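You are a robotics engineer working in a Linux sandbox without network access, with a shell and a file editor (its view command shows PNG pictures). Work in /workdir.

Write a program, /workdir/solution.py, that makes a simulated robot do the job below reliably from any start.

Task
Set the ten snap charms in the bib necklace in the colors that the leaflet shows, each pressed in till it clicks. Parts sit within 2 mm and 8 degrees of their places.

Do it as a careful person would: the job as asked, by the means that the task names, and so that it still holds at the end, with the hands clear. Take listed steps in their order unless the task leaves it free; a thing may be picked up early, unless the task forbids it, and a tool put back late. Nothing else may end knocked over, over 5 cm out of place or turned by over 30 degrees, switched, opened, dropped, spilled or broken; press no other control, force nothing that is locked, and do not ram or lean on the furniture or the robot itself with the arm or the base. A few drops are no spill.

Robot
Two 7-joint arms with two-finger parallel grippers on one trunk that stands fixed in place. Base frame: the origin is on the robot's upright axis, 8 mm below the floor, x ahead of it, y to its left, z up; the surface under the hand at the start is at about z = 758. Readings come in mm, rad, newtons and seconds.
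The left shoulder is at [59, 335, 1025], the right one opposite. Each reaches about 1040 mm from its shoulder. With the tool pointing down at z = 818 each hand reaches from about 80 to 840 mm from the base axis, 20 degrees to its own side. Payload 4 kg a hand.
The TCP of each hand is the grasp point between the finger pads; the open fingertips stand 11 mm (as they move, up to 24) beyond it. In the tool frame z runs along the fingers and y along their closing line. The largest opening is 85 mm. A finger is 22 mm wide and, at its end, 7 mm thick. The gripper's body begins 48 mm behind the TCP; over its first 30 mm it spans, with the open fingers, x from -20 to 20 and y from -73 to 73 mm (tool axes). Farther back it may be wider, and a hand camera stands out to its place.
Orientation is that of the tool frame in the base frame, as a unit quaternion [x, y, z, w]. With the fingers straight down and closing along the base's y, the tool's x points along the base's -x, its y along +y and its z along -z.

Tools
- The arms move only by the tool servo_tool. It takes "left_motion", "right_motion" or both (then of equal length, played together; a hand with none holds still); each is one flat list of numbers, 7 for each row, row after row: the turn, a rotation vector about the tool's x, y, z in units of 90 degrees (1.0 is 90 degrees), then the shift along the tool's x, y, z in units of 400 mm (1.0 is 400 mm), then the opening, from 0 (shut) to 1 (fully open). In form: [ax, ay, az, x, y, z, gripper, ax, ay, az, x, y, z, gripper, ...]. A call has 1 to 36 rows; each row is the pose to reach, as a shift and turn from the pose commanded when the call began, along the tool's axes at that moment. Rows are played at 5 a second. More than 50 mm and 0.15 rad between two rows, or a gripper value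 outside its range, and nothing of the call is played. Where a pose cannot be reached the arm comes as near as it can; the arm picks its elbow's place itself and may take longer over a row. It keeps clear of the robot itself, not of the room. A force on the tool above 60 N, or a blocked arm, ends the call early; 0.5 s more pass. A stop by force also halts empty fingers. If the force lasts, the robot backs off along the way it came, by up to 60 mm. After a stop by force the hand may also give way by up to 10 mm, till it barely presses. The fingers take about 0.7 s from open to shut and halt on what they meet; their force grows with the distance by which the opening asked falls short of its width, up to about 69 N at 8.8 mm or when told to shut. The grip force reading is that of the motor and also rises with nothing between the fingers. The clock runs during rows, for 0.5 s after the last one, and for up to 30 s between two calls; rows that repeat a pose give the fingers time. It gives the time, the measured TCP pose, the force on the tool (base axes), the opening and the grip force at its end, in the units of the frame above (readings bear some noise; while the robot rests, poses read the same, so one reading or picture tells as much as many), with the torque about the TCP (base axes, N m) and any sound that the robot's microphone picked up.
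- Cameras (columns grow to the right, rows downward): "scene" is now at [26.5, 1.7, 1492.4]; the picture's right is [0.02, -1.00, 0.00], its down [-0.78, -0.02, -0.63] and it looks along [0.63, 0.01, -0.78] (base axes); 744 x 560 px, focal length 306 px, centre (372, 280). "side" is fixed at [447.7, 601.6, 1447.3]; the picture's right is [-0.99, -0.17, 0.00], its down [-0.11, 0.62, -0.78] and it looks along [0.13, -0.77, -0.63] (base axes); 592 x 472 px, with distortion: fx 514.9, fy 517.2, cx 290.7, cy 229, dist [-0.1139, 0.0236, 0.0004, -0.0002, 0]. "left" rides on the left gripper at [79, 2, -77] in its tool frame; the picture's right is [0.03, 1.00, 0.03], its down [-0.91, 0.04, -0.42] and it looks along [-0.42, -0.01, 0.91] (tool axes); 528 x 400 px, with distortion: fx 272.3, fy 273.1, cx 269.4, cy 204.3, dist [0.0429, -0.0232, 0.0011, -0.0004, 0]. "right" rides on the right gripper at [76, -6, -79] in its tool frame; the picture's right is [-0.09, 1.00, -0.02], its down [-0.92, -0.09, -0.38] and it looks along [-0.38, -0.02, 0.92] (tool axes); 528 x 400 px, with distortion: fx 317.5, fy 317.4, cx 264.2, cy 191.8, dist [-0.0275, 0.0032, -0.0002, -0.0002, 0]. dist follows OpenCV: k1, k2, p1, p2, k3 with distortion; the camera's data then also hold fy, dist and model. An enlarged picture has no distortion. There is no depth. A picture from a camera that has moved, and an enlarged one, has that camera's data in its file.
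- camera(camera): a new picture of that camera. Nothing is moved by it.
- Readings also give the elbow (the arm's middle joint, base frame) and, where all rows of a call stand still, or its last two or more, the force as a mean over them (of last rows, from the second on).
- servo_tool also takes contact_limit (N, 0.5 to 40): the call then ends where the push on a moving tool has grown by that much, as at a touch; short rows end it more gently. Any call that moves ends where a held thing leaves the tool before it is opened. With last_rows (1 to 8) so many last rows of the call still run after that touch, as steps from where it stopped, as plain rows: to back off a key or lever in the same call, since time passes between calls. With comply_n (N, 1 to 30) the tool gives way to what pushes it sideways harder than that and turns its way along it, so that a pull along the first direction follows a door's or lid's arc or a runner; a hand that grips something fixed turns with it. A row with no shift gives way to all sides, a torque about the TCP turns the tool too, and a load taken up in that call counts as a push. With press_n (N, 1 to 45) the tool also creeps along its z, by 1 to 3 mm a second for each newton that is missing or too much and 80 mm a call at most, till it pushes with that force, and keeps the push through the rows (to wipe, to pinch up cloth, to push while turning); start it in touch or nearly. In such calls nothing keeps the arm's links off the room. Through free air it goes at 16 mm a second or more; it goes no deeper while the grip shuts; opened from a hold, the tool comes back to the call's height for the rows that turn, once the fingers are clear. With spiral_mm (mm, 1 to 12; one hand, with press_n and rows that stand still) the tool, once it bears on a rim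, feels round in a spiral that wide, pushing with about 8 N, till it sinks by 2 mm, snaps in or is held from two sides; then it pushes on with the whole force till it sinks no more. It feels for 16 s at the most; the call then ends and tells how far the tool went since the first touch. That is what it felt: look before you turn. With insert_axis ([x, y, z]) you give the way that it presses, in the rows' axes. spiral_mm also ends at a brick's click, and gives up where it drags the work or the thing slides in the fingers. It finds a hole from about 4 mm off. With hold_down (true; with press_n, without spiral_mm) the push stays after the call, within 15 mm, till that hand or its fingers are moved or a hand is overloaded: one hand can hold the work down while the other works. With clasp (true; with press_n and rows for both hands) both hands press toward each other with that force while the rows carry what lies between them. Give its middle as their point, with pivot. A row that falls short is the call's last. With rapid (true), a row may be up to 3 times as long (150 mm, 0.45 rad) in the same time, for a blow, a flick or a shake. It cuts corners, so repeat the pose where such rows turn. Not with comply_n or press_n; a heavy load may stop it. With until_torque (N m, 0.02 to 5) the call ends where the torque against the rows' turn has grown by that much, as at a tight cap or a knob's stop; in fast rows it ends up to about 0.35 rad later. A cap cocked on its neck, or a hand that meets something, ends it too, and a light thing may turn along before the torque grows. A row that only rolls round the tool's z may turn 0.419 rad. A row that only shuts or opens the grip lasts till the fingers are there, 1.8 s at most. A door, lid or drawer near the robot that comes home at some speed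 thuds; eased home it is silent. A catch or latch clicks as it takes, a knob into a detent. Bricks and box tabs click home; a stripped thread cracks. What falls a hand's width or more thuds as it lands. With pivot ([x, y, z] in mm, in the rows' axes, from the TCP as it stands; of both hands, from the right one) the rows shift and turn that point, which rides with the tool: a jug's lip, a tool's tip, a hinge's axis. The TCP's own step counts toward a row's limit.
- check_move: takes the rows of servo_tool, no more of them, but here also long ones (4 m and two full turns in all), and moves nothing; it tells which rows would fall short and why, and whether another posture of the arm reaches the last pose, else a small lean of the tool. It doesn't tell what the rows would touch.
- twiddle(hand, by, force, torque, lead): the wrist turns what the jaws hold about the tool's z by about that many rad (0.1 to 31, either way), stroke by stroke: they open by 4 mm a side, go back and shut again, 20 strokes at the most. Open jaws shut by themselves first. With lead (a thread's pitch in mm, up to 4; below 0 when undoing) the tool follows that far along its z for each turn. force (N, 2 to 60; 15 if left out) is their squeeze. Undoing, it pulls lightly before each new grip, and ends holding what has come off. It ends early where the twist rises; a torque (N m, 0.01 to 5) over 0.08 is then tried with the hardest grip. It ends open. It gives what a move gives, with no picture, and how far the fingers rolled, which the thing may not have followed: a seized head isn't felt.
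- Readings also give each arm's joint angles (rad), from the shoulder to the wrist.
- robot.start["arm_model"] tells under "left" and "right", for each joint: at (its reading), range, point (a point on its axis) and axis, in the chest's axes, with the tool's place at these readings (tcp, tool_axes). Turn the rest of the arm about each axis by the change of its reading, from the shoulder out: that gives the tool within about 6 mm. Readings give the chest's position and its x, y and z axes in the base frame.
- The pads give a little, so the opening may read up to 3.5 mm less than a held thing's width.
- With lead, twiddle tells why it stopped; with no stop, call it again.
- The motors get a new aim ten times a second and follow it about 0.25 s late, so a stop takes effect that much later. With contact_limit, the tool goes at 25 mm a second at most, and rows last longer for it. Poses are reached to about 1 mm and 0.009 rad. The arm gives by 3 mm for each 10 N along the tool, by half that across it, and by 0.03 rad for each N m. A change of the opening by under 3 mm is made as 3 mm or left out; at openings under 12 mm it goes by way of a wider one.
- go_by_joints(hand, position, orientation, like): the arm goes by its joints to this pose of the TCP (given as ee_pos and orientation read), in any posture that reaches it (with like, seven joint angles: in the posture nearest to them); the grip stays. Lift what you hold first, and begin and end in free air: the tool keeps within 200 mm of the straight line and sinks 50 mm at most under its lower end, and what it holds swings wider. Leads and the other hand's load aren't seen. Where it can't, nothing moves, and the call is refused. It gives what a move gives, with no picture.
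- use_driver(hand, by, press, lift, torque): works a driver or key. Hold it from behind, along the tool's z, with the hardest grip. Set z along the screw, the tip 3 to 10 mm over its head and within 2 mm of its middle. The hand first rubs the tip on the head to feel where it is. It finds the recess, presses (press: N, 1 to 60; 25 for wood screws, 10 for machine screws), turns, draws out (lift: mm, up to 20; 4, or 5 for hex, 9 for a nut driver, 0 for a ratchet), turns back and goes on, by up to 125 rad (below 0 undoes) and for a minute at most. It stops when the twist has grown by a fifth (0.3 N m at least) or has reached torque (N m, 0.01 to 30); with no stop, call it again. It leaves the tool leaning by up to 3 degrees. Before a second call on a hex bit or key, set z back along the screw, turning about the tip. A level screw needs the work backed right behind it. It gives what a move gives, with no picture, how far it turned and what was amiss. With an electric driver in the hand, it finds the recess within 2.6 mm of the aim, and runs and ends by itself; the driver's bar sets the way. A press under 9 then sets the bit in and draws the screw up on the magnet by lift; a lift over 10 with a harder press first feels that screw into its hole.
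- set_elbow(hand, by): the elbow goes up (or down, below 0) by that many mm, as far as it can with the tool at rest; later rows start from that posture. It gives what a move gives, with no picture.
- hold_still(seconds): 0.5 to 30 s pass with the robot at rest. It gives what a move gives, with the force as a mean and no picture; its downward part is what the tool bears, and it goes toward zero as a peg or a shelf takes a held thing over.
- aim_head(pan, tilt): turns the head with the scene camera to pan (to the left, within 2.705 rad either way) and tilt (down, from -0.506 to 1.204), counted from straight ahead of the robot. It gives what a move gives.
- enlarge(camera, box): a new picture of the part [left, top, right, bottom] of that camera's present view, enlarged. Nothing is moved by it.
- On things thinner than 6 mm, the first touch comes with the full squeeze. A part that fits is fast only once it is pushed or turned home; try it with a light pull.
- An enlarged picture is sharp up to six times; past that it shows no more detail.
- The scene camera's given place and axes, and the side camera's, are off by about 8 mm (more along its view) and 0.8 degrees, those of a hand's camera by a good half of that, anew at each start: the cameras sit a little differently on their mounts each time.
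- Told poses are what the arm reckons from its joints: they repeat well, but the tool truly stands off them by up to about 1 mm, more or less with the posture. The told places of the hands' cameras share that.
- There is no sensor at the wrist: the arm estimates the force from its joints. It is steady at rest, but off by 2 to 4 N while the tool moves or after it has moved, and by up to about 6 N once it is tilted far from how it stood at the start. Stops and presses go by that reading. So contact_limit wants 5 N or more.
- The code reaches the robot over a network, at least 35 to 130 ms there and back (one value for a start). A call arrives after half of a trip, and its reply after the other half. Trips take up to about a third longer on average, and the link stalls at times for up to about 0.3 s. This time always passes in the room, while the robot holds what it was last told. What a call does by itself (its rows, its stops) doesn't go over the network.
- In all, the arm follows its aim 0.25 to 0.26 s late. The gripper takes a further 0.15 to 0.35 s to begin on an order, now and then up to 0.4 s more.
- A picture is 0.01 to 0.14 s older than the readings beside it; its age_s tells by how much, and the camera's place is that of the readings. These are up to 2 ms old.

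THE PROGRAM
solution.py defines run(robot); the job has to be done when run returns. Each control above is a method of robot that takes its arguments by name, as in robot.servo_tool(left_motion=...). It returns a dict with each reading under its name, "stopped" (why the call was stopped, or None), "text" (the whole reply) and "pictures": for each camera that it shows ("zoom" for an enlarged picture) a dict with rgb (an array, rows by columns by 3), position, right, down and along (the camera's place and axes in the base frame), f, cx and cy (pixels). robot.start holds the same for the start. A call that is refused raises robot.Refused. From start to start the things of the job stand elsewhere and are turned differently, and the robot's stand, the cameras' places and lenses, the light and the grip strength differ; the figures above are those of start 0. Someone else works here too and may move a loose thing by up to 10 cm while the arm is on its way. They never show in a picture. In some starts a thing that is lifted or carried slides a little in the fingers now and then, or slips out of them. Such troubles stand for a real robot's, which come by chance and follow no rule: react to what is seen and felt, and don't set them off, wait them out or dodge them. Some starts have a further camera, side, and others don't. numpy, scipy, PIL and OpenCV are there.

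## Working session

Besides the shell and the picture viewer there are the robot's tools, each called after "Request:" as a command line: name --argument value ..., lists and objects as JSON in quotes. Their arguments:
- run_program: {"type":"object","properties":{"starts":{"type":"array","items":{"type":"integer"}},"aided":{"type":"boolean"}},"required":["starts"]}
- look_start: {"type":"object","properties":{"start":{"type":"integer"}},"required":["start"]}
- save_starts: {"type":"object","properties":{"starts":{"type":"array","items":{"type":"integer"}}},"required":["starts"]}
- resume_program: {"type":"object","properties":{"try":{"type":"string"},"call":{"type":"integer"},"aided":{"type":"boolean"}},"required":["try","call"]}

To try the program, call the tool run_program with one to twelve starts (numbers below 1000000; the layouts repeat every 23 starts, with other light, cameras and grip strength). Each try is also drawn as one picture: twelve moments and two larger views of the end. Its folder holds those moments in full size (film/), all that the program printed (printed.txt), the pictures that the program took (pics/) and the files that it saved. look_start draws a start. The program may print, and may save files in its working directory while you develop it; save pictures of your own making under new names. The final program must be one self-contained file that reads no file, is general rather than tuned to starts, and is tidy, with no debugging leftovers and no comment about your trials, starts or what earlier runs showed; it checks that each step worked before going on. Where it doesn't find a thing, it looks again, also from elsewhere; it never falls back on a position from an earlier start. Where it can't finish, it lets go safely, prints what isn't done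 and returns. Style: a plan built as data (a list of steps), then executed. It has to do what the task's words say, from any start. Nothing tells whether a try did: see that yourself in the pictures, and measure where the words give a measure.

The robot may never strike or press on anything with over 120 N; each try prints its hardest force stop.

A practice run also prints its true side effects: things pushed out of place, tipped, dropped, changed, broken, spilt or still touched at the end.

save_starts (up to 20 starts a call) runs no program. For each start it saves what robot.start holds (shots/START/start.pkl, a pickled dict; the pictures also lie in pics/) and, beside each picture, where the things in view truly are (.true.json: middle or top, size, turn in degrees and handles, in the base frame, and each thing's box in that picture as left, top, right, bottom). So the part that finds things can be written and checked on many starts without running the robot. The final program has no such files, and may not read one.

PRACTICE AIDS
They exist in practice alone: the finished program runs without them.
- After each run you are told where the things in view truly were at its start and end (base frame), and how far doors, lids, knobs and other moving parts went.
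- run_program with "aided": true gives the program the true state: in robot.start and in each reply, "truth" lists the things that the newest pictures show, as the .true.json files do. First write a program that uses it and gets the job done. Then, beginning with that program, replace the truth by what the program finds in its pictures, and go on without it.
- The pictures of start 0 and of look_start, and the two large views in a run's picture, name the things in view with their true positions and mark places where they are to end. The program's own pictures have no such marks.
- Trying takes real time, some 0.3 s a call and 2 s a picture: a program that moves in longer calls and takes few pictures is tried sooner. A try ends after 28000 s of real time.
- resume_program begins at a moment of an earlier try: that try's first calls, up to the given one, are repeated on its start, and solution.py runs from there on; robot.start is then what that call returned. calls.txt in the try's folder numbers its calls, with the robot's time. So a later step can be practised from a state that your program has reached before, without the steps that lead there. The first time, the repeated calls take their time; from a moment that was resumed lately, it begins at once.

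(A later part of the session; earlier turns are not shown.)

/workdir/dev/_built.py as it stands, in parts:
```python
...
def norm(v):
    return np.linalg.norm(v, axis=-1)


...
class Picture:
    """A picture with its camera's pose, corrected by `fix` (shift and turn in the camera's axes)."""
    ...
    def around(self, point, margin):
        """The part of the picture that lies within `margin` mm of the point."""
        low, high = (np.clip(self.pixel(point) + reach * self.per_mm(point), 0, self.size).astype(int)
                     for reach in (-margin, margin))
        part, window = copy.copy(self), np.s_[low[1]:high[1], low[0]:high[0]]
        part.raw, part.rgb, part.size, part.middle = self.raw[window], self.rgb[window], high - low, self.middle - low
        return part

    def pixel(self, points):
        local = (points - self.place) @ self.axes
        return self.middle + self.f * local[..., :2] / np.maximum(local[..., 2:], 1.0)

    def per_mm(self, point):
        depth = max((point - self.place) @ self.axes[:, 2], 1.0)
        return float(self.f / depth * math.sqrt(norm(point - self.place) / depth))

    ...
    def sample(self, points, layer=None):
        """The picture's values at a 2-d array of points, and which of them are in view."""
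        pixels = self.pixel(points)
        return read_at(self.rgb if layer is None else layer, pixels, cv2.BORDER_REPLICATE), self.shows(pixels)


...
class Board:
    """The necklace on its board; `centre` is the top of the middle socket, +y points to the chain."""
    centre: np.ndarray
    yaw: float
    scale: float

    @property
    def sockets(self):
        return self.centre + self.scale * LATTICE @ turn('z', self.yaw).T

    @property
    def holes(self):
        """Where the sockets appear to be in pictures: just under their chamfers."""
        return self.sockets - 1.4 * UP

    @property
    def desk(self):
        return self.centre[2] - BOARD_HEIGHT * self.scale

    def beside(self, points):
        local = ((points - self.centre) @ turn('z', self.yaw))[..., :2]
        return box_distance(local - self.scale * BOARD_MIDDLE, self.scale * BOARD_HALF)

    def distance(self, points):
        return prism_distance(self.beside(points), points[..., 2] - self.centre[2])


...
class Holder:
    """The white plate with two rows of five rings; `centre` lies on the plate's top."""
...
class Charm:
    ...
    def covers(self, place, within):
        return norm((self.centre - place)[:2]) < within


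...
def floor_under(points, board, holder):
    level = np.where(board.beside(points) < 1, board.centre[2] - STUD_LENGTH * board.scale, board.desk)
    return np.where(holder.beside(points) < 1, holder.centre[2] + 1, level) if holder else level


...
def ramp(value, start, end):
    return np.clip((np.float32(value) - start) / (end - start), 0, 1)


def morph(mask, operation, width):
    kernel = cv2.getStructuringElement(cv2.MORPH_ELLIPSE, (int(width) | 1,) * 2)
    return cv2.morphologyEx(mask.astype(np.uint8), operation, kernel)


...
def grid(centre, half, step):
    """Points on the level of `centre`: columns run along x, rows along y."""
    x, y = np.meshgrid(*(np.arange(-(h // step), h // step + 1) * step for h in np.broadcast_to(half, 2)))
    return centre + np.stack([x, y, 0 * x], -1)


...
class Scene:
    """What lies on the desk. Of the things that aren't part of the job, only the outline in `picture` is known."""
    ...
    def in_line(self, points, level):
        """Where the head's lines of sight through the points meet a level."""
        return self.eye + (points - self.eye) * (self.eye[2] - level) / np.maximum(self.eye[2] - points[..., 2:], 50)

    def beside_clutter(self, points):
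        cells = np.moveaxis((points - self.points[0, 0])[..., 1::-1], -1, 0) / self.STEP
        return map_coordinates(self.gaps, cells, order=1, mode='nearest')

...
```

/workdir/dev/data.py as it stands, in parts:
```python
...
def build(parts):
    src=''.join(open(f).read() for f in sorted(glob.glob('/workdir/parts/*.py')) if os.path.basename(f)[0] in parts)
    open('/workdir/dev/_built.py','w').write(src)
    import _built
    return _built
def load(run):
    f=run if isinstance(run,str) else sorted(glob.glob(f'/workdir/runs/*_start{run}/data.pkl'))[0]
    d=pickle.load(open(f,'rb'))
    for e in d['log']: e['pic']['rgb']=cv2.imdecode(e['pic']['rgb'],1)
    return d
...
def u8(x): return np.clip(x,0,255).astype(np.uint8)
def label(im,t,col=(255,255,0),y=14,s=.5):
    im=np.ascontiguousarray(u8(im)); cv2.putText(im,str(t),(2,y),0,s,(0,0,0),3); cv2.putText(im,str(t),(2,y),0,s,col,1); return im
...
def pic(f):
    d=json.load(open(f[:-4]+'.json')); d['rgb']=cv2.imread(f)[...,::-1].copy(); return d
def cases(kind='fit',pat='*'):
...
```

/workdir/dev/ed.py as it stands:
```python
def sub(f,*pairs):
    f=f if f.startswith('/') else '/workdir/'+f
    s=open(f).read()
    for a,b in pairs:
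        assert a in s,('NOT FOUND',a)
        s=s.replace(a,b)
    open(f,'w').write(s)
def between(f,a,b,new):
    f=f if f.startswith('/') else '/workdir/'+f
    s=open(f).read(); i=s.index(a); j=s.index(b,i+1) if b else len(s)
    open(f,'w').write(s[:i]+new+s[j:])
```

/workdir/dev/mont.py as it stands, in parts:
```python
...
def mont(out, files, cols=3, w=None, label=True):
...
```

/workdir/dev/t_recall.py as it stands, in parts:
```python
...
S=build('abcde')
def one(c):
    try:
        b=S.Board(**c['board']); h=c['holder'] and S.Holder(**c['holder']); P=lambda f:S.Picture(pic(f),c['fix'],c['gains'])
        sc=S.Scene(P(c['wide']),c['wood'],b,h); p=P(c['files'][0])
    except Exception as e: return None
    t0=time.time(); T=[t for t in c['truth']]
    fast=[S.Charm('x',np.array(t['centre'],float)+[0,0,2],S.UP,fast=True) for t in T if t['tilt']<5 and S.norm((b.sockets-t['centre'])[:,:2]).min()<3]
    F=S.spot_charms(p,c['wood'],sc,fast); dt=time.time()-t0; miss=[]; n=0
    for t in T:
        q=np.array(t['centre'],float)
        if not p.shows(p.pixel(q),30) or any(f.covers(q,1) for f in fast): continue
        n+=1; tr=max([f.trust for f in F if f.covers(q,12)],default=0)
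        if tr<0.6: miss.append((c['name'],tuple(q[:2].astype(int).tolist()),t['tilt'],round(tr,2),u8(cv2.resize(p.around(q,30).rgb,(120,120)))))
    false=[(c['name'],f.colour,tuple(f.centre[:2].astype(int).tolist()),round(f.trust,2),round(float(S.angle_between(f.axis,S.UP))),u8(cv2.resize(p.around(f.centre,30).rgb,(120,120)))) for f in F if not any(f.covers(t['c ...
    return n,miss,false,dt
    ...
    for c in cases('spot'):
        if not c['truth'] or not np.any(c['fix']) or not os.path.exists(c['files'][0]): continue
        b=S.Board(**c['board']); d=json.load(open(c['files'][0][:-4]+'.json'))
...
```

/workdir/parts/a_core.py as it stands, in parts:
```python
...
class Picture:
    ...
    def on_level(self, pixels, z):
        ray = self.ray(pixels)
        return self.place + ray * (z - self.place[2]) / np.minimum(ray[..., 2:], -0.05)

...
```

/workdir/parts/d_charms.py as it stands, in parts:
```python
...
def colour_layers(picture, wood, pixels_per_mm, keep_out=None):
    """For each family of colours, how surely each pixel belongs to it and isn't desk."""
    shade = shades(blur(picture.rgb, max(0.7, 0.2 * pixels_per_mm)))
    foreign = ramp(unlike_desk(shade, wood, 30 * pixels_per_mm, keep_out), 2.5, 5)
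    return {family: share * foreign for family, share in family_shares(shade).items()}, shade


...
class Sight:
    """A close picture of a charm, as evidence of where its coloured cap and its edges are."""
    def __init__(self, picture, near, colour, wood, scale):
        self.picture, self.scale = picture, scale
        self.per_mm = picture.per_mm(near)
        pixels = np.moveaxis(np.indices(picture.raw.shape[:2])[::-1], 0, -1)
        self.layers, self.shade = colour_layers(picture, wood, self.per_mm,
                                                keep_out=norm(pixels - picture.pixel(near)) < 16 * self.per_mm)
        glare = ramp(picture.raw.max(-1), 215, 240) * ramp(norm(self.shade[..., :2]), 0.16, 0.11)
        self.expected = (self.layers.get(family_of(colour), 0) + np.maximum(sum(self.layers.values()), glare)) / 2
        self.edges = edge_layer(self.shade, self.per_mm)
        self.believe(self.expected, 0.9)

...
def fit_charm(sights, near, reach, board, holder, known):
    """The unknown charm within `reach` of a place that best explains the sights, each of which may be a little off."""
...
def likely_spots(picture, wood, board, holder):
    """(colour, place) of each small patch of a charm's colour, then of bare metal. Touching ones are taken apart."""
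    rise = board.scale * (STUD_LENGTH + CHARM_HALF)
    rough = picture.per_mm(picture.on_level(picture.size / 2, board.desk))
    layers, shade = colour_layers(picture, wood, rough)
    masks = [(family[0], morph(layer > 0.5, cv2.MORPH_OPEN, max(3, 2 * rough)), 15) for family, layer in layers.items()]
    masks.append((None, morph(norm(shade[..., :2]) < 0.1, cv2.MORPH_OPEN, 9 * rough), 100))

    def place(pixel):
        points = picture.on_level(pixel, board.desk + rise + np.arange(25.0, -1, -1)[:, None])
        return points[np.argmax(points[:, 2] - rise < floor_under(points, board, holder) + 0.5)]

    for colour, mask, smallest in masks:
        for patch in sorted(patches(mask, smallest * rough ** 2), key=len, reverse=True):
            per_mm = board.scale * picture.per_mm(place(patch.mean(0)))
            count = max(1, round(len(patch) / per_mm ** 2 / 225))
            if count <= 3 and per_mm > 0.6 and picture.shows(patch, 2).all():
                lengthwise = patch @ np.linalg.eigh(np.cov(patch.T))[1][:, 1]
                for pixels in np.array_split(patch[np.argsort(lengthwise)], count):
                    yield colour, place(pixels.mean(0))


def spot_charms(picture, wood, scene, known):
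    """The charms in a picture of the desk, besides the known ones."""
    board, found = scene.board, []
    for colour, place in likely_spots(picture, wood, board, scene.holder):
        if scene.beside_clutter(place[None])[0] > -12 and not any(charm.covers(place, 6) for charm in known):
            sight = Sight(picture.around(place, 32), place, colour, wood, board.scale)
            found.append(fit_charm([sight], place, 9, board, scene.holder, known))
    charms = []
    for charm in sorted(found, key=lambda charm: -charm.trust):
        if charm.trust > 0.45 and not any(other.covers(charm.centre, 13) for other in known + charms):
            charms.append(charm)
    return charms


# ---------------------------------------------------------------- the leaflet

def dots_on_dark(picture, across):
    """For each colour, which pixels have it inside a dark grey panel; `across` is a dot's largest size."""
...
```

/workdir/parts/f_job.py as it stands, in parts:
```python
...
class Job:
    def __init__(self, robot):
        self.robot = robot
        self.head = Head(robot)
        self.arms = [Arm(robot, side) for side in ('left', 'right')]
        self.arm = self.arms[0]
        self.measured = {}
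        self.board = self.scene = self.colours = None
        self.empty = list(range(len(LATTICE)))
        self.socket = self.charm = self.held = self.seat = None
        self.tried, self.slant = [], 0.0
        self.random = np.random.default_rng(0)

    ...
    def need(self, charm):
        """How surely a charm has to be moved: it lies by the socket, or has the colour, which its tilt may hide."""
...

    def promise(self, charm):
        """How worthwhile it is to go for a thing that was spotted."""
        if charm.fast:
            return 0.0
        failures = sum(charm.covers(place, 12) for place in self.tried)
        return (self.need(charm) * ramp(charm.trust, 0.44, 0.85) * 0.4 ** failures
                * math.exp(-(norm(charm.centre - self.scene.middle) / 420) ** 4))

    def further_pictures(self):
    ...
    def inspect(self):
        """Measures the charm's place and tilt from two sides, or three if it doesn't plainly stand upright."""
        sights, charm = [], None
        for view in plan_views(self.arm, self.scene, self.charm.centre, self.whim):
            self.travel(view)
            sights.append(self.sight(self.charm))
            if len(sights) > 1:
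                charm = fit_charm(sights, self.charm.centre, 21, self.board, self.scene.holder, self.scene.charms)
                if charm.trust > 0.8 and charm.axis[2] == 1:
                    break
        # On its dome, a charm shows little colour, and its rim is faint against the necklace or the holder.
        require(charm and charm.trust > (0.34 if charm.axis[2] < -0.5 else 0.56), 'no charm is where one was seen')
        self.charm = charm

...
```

View /workdir/view/a.png

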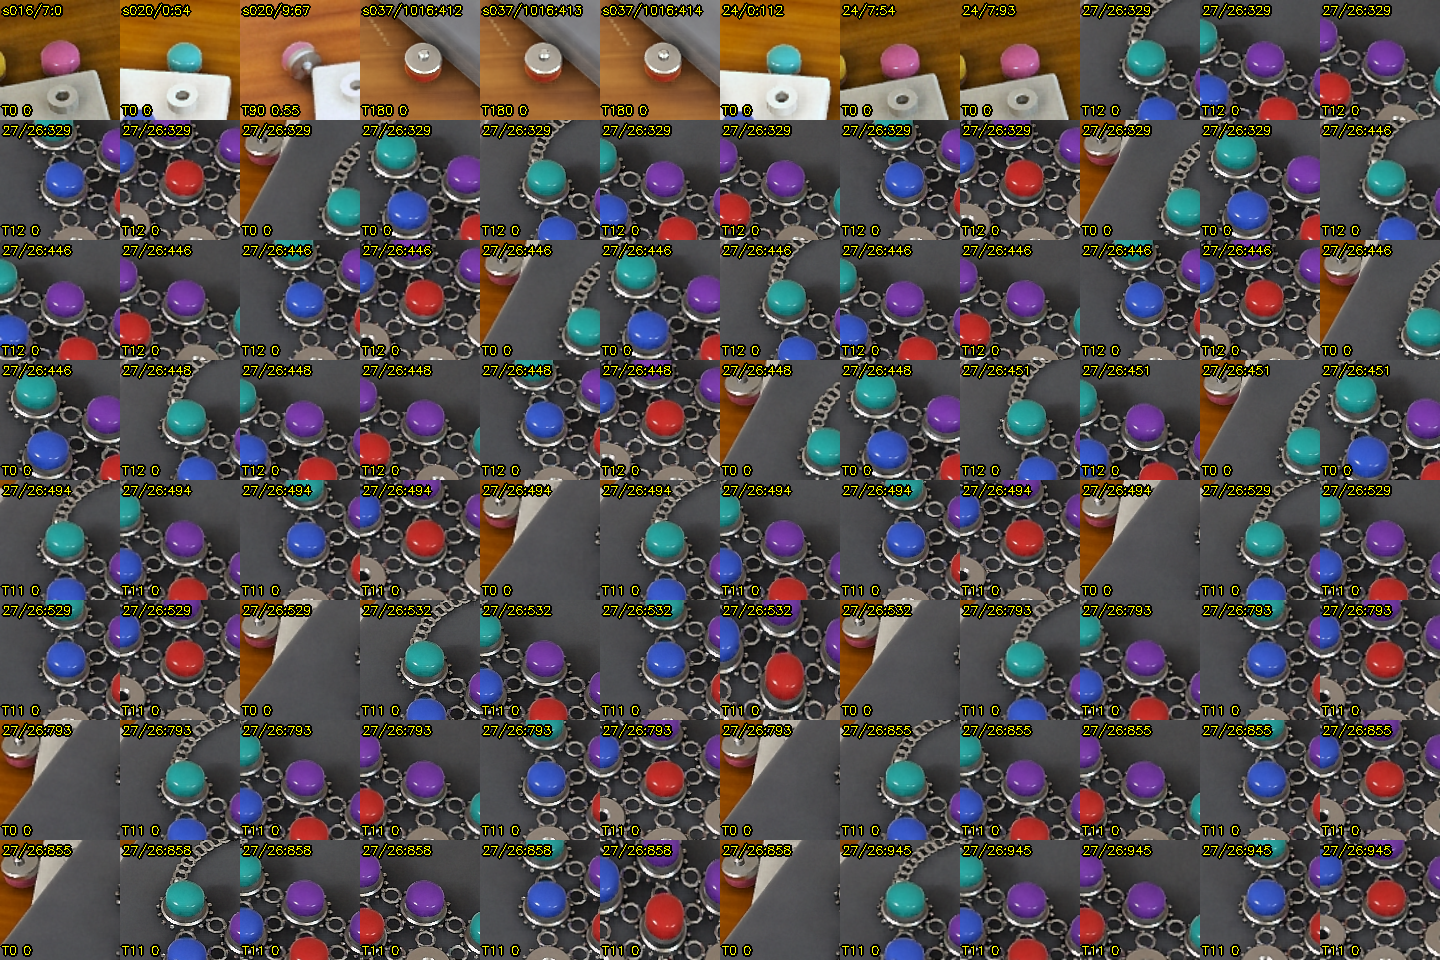

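```bash
cd /workdir && python - <<'E'
import sys; sys.path.insert(0,'dev')
from ed import *
sub('dev/t_recall.py',("tr=max([f.trust for f in F if f.covers(q,12)],default=0)","tr=max([f.trust for f in F if same(f,q)],default=0)"),
("not any(f.covers(t['centre'],12) for t in T)","not any(same(f,np.array(t['centre'],float)) for t in T)"),
("    t0=time.time(); T=","    same=lambda f,q:S.norm(p.pixel(f.centre)-p.pixel(q))/p.per_mm(q)<10\n    t0=time.time(); T="),
("if not c['truth'] or","if c['name'].startswith('27/26') or not c['truth'] or"))
E
time python dev/t_recall.py old
```

```text
440 pictures 1807 charms; missed 9 weak 22 false 137 >.6: 18 >.7: 5 time 1.15
real	5m54.484s
user	11m4.370s
sys	0m18.430s
```

View /workdir/view/a.png

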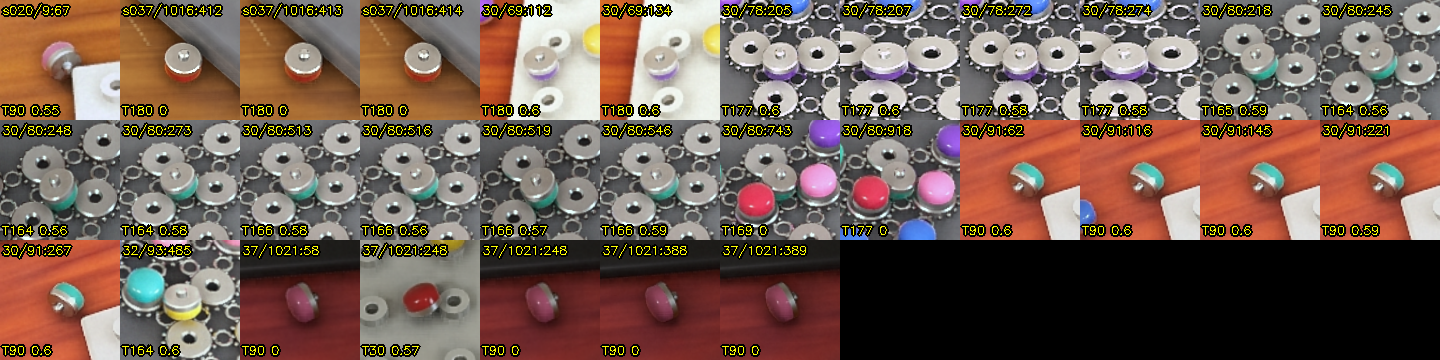

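```bash
cd /workdir && sed -n '/^class Picture/,/^class Camera/p' parts/a_core.py; python - <<'E'
import sys; sys.path.insert(0,'dev')
from ed import *
sub('parts/d_charms.py',
("""    masks = [(family[0], morph(layer > 0.5, cv2.MORPH_OPEN, max(3, 2 * rough)), 15) for family, layer in layers.items()]
    masks.append((None, morph(norm(shade[..., :2]) < 0.1, cv2.MORPH_OPEN, 9 * rough), 100))
""","""    # The wider opening frees a coloured patch from strips of shadow; the top hat frees metal from large grey things.
    masks = [(family[0], morph(layer > 0.5, cv2.MORPH_OPEN, max(3, width * rough)), 15)
             for width in (2, 7) for family, layer in layers.items()]
    on_desk = floor_under(picture.on_level(picture.pixels, board.desk + rise), board, holder) == board.desk
    metal = morph(norm(shade[..., :2]) < 0.1, cv2.MORPH_TOPHAT, 28 * rough) & on_desk
    masks.append((None, morph(metal, cv2.MORPH_OPEN, 9 * rough), 100))
"""),
("""        pixels = np.moveaxis(np.indices(picture.raw.shape[:2])[::-1], 0, -1)
        self.layers, self.shade = colour_layers(picture, wood, self.per_mm,
                                                keep_out=norm(pixels - picture.pixel(near)) < 16 * self.per_mm)
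""","""        self.layers, self.shade = colour_layers(picture, wood, self.per_mm,
                                                keep_out=norm(picture.pixels - picture.pixel(near)) < 16 * self.per_mm)
"""),
("""        if scene.beside_clutter(place[None])[0] > -12 and not any(charm.covers(place, 6) for charm in known):
""","""        explained = any(charm.covers(place, 6) for charm in known + [charm for charm in found if charm.trust > 0.8])
        if scene.beside_clutter(place[None])[0] > -12 and not explained:
"""))
E
```

```text
class Picture:
    """A picture with its camera's pose, corrected by `fix` (shift and turn in the camera's axes)."""

    def __init__(self, data, fix, gains=1.0):
        self.raw = np.asarray(data['rgb'])
        self.rgb = (self.raw * gains).astype(np.float32)
        self.size = np.array(self.raw.shape[1::-1])
        self.f = data['f']
        self.middle = np.array([data['cx'], data['cy']]) - 0.5
        self.told = np.array(data['position']), np.array([data['right'], data['down'], data['along']]).T
        self.correct(fix)

    def correct(self, fix):
        place, axes = self.told
        self.place = place + axes @ fix[:3]
        self.axes = axes @ Rotation.from_rotvec(fix[3:]).as_matrix()

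    def around(self, point, margin):
        """The part of the picture that lies within `margin` mm of the point."""
        low, high = (np.clip(self.pixel(point) + reach * self.per_mm(point), 0, self.size).astype(int)
                     for reach in (-margin, margin))
        part, window = copy.copy(self), np.s_[low[1]:high[1], low[0]:high[0]]
        part.raw, part.rgb, part.size, part.middle = self.raw[window], self.rgb[window], high - low, self.middle - low
        return part

    def pixel(self, points):
        local = (points - self.place) @ self.axes
        return self.middle + self.f * local[..., :2] / np.maximum(local[..., 2:], 1.0)

    def per_mm(self, point):
        depth = max((point - self.place) @ self.axes[:, 2], 1.0)
        return float(self.f / depth * math.sqrt(norm(point - self.place) / depth))

    def ray(self, pixels):
        flat = (pixels - self.middle) / self.f
        return unit(flat @ self.axes[:, :2].T + self.axes[:, 2])

    def on_level(self, pixels, z):
        ray = self.ray(pixels)
        return self.place + ray * (z - self.place[2]) / np.minimum(ray[..., 2:], -0.05)

    def shows(self, pixels, margin=0):
        return np.all((pixels >= margin) & (pixels <= self.size - 1 - margin), -1)

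    def sample(self, points, layer=None):
        """The picture's values at a 2-d array of points, and which of them are in view."""
        pixels = self.pixel(points)
        return read_at(self.rgb if layer is None else layer, pixels, cv2.BORDER_REPLICATE), self.shows(pixels)


class Camera:
```

```bash
cd /workdir && python - <<'E'
import sys; sys.path.insert(0,'dev')
from ed import *
sub('parts/a_core.py',("""    def pixel(self, points):
""","""    @property
    def pixels(self):
        return np.stack(np.meshgrid(*map(np.arange, self.size)), -1)

    def pixel(self, points):
"""))
E
time python dev/t_recall.py new; python - <<'E'
import sys; sys.path.insert(0,'/workdir/dev')
from data import *
O,N=(pickle.load(open(f'/tmp/recall_{k}.pkl','rb')) for k in('old','new'))
old={(f[0],f[2]) for r in O for f in r[2]}; seen=set(); ims=[]
for r in N:
    for f in r[2]:
        k=(f[0].split(':')[0],f[2][0]//15,f[2][1]//15)
        if (f[0],f[2]) not in old and k not in seen: seen.add(k); ims.append(label(label(f[5],f[0],s=.4),f'{f[1][:2]} T{f[4]} {f[3]}',y=114,s=.4))
M=[label(label(m[4],m[0],s=.4),f'MISS T{m[2]}',y=114,s=.4) for r in N for m in r[1] if m[3]==0]
mont('/workdir/view/a.png',M+ims[:60],12)
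E
```

```text
440 pictures 1807 charms; missed 2 weak 21 false 177 >.6: 22 >.7: 6 time 1.39
real	6m44.637s
user	12m43.370s
sys	0m18.131s
```

View /workdir/view/a.png

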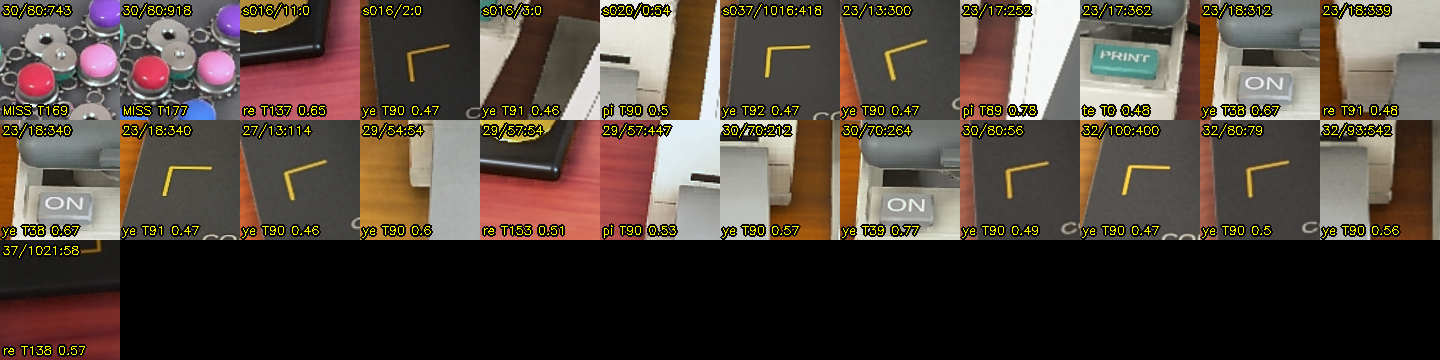

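```bash
cd /workdir && python - <<'E'
import sys; sys.path.insert(0,'dev')
from ed import *
between('parts/d_charms.py','def spot_charms','# -----','''def spot_charms(picture, wood, scene, known):
    """The charms in a picture of the desk, besides the known ones."""
    def is_free(place, charms, room):
        return scene.beside_clutter(place[None])[0] > -12 and not any(charm.covers(place, room) for charm in charms)

    board, found, charms = scene.board, [], []
    for colour, place in likely_spots(picture, wood, board, scene.holder):
        if is_free(place, known + [charm for charm in found if charm.trust > 0.8], 6):
            sight = Sight(picture.around(place, 32), place, colour, wood, board.scale)
            found.append(fit_charm([sight], place, 9, board, scene.holder, known))
    for charm in sorted(found, key=lambda charm: -charm.trust):
        if charm.trust > 0.45 and is_free(charm.centre, known + charms, 13):
            charms.append(charm)
    return charms


''')
sub('parts/f_job.py',
("""        self.tried, self.slant = [], 0.0
""","""        self.tried, self.close_looks, self.slant = [], [], 0.0
"""),
("""        return (self.need(charm) * ramp(charm.trust, 0.44, 0.85) * 0.4 ** failures
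                * math.exp(-(norm(charm.centre - self.scene.middle) / 420) ** 4))
""","""        return (self.need(charm) * self.belief(charm) / (1 + 1.5 * failures)
                * math.exp(-(norm(charm.centre - self.scene.middle) / 420) ** 4))
"""),
("""    def promise(self, charm):
""","""    def belief(self, charm):
        \"\"\"How likely a spotted thing is a charm. Unless it plainly is, the last close look at its place tells.\"\"\"
        looks = [look for look in self.close_looks if charm.trust < 0.85 and look.covers(charm.centre, 15)]
        return max(ramp(looks[-1].trust, 0.25, 0.55), 0.02) if looks else ramp(charm.trust, 0.44, 0.85)

    def promise(self, charm):
"""),
("""        # On its dome, a charm""","""        self.close_looks.append(replace(self.charm, trust=charm.trust if charm else 0.0))
        # On its dome, a charm"""))
E
grep -h -B1 "SETBACK no charm is where" runs/0{27,29,30,32,33,34,37}_*/log.txt | grep " fit " | sed -E 's/.*tilt ([0-9]+) .* tr ([0-9.]+) tint [^ ]+ [^ ]+ ?(err \[ *([^ ]+) +([^ ]+).*)?/\2 \1 \4 \5/' | sort -n | awk '{d=($3==""?"?":int(sqrt($3*$3+$4*$4))); printf "%s/T%s/%s ", $1,$2,d}'
cat > dev/t_tray2.py <<'E'
import os; os.environ['OMP_NUM_THREADS']=os.environ['OPENBLAS_NUM_THREADS']='1'
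import sys; sys.path.insert(0,'/workdir/dev')
from data import *
S=build('0abcde'); np.set_printoptions(precision=1,suppress=True)
C=[c for c in cases('spot','033_start1002') if 170<=c['n']<=192]
c=C[0]; b=S.Board(**c['board']); h=S.Holder(**c['holder']); P=lambda f:S.Picture(pic(f),c['fix'],c['gains'])
sc=S.Scene(P(c['wide']),c['wood'],b,h)
G=S.grid(np.array([780,-180,b.desk+44]),100,.4)
ims=[u8(P(k['files'][0]).sample(G)[0]) for k in C[:1]]+[u8(P('runs/037_start1002/pics/265_zoom.png').sample(G)[0])]
ims.append(u8(np.dstack([128+4*sc.beside_clutter(sc.in_line(G,b.desk))]*3)))
mont('view/a.png',ims,3)
E
python dev/t_tray2.py
```

```text
0.04/T180/229 0.05/T180/69 0.08/T132/78 0.08/T138/60 0.09/T135/82 0.11/T102/123 0.11/T103/123 0.11/T141/62 0.11/T92/171 0.12/T112/492 0.12/T180/? 0.13/T161/51 0.13/T180/43 0.15/T90/15 0.16/T146/501 0.17/T125/85 0.17/T180/19 0.17/T180/35 0.18/T111/491 0.19/T180/57 0.19/T31/36 0.21/T30/211 0.24/T118/28 0.28/T180/454 0.28/T54/170 0.29/T161/454 0.30/T147/248 0.30/T180/58 0.32/T29/219 0.34/T24/135 0.34/T31/194 0.37/T180/0 0.38/T26/140 0.38/T43/? 0.39/T180/0 0.39/T180/1 0.39/T26/129 0.43/T180/0 0.43/T180/0 0.47/T180/0 0.49/T180/0 0.50/T88/91 0.52/T180/1 0.56/T180/0 337/T551/0 351/T580/0 365/T616/0 462/T790/0 489/T834/0 504/T866/0 521/T901/0 538/T938/0 563/T988/0 596/T1056/0 632/T1122/0 666/T1179/0 689/T1215/0 715/T1263/0 752/T1348/0 917/T1643/0 937/T1677/0 1017/T1823/0 1073/T1950/0 1147/T2078/0 1208/T2187/0 1240/T2252/0 1287/T2357/0 1320/T2412/0 
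```

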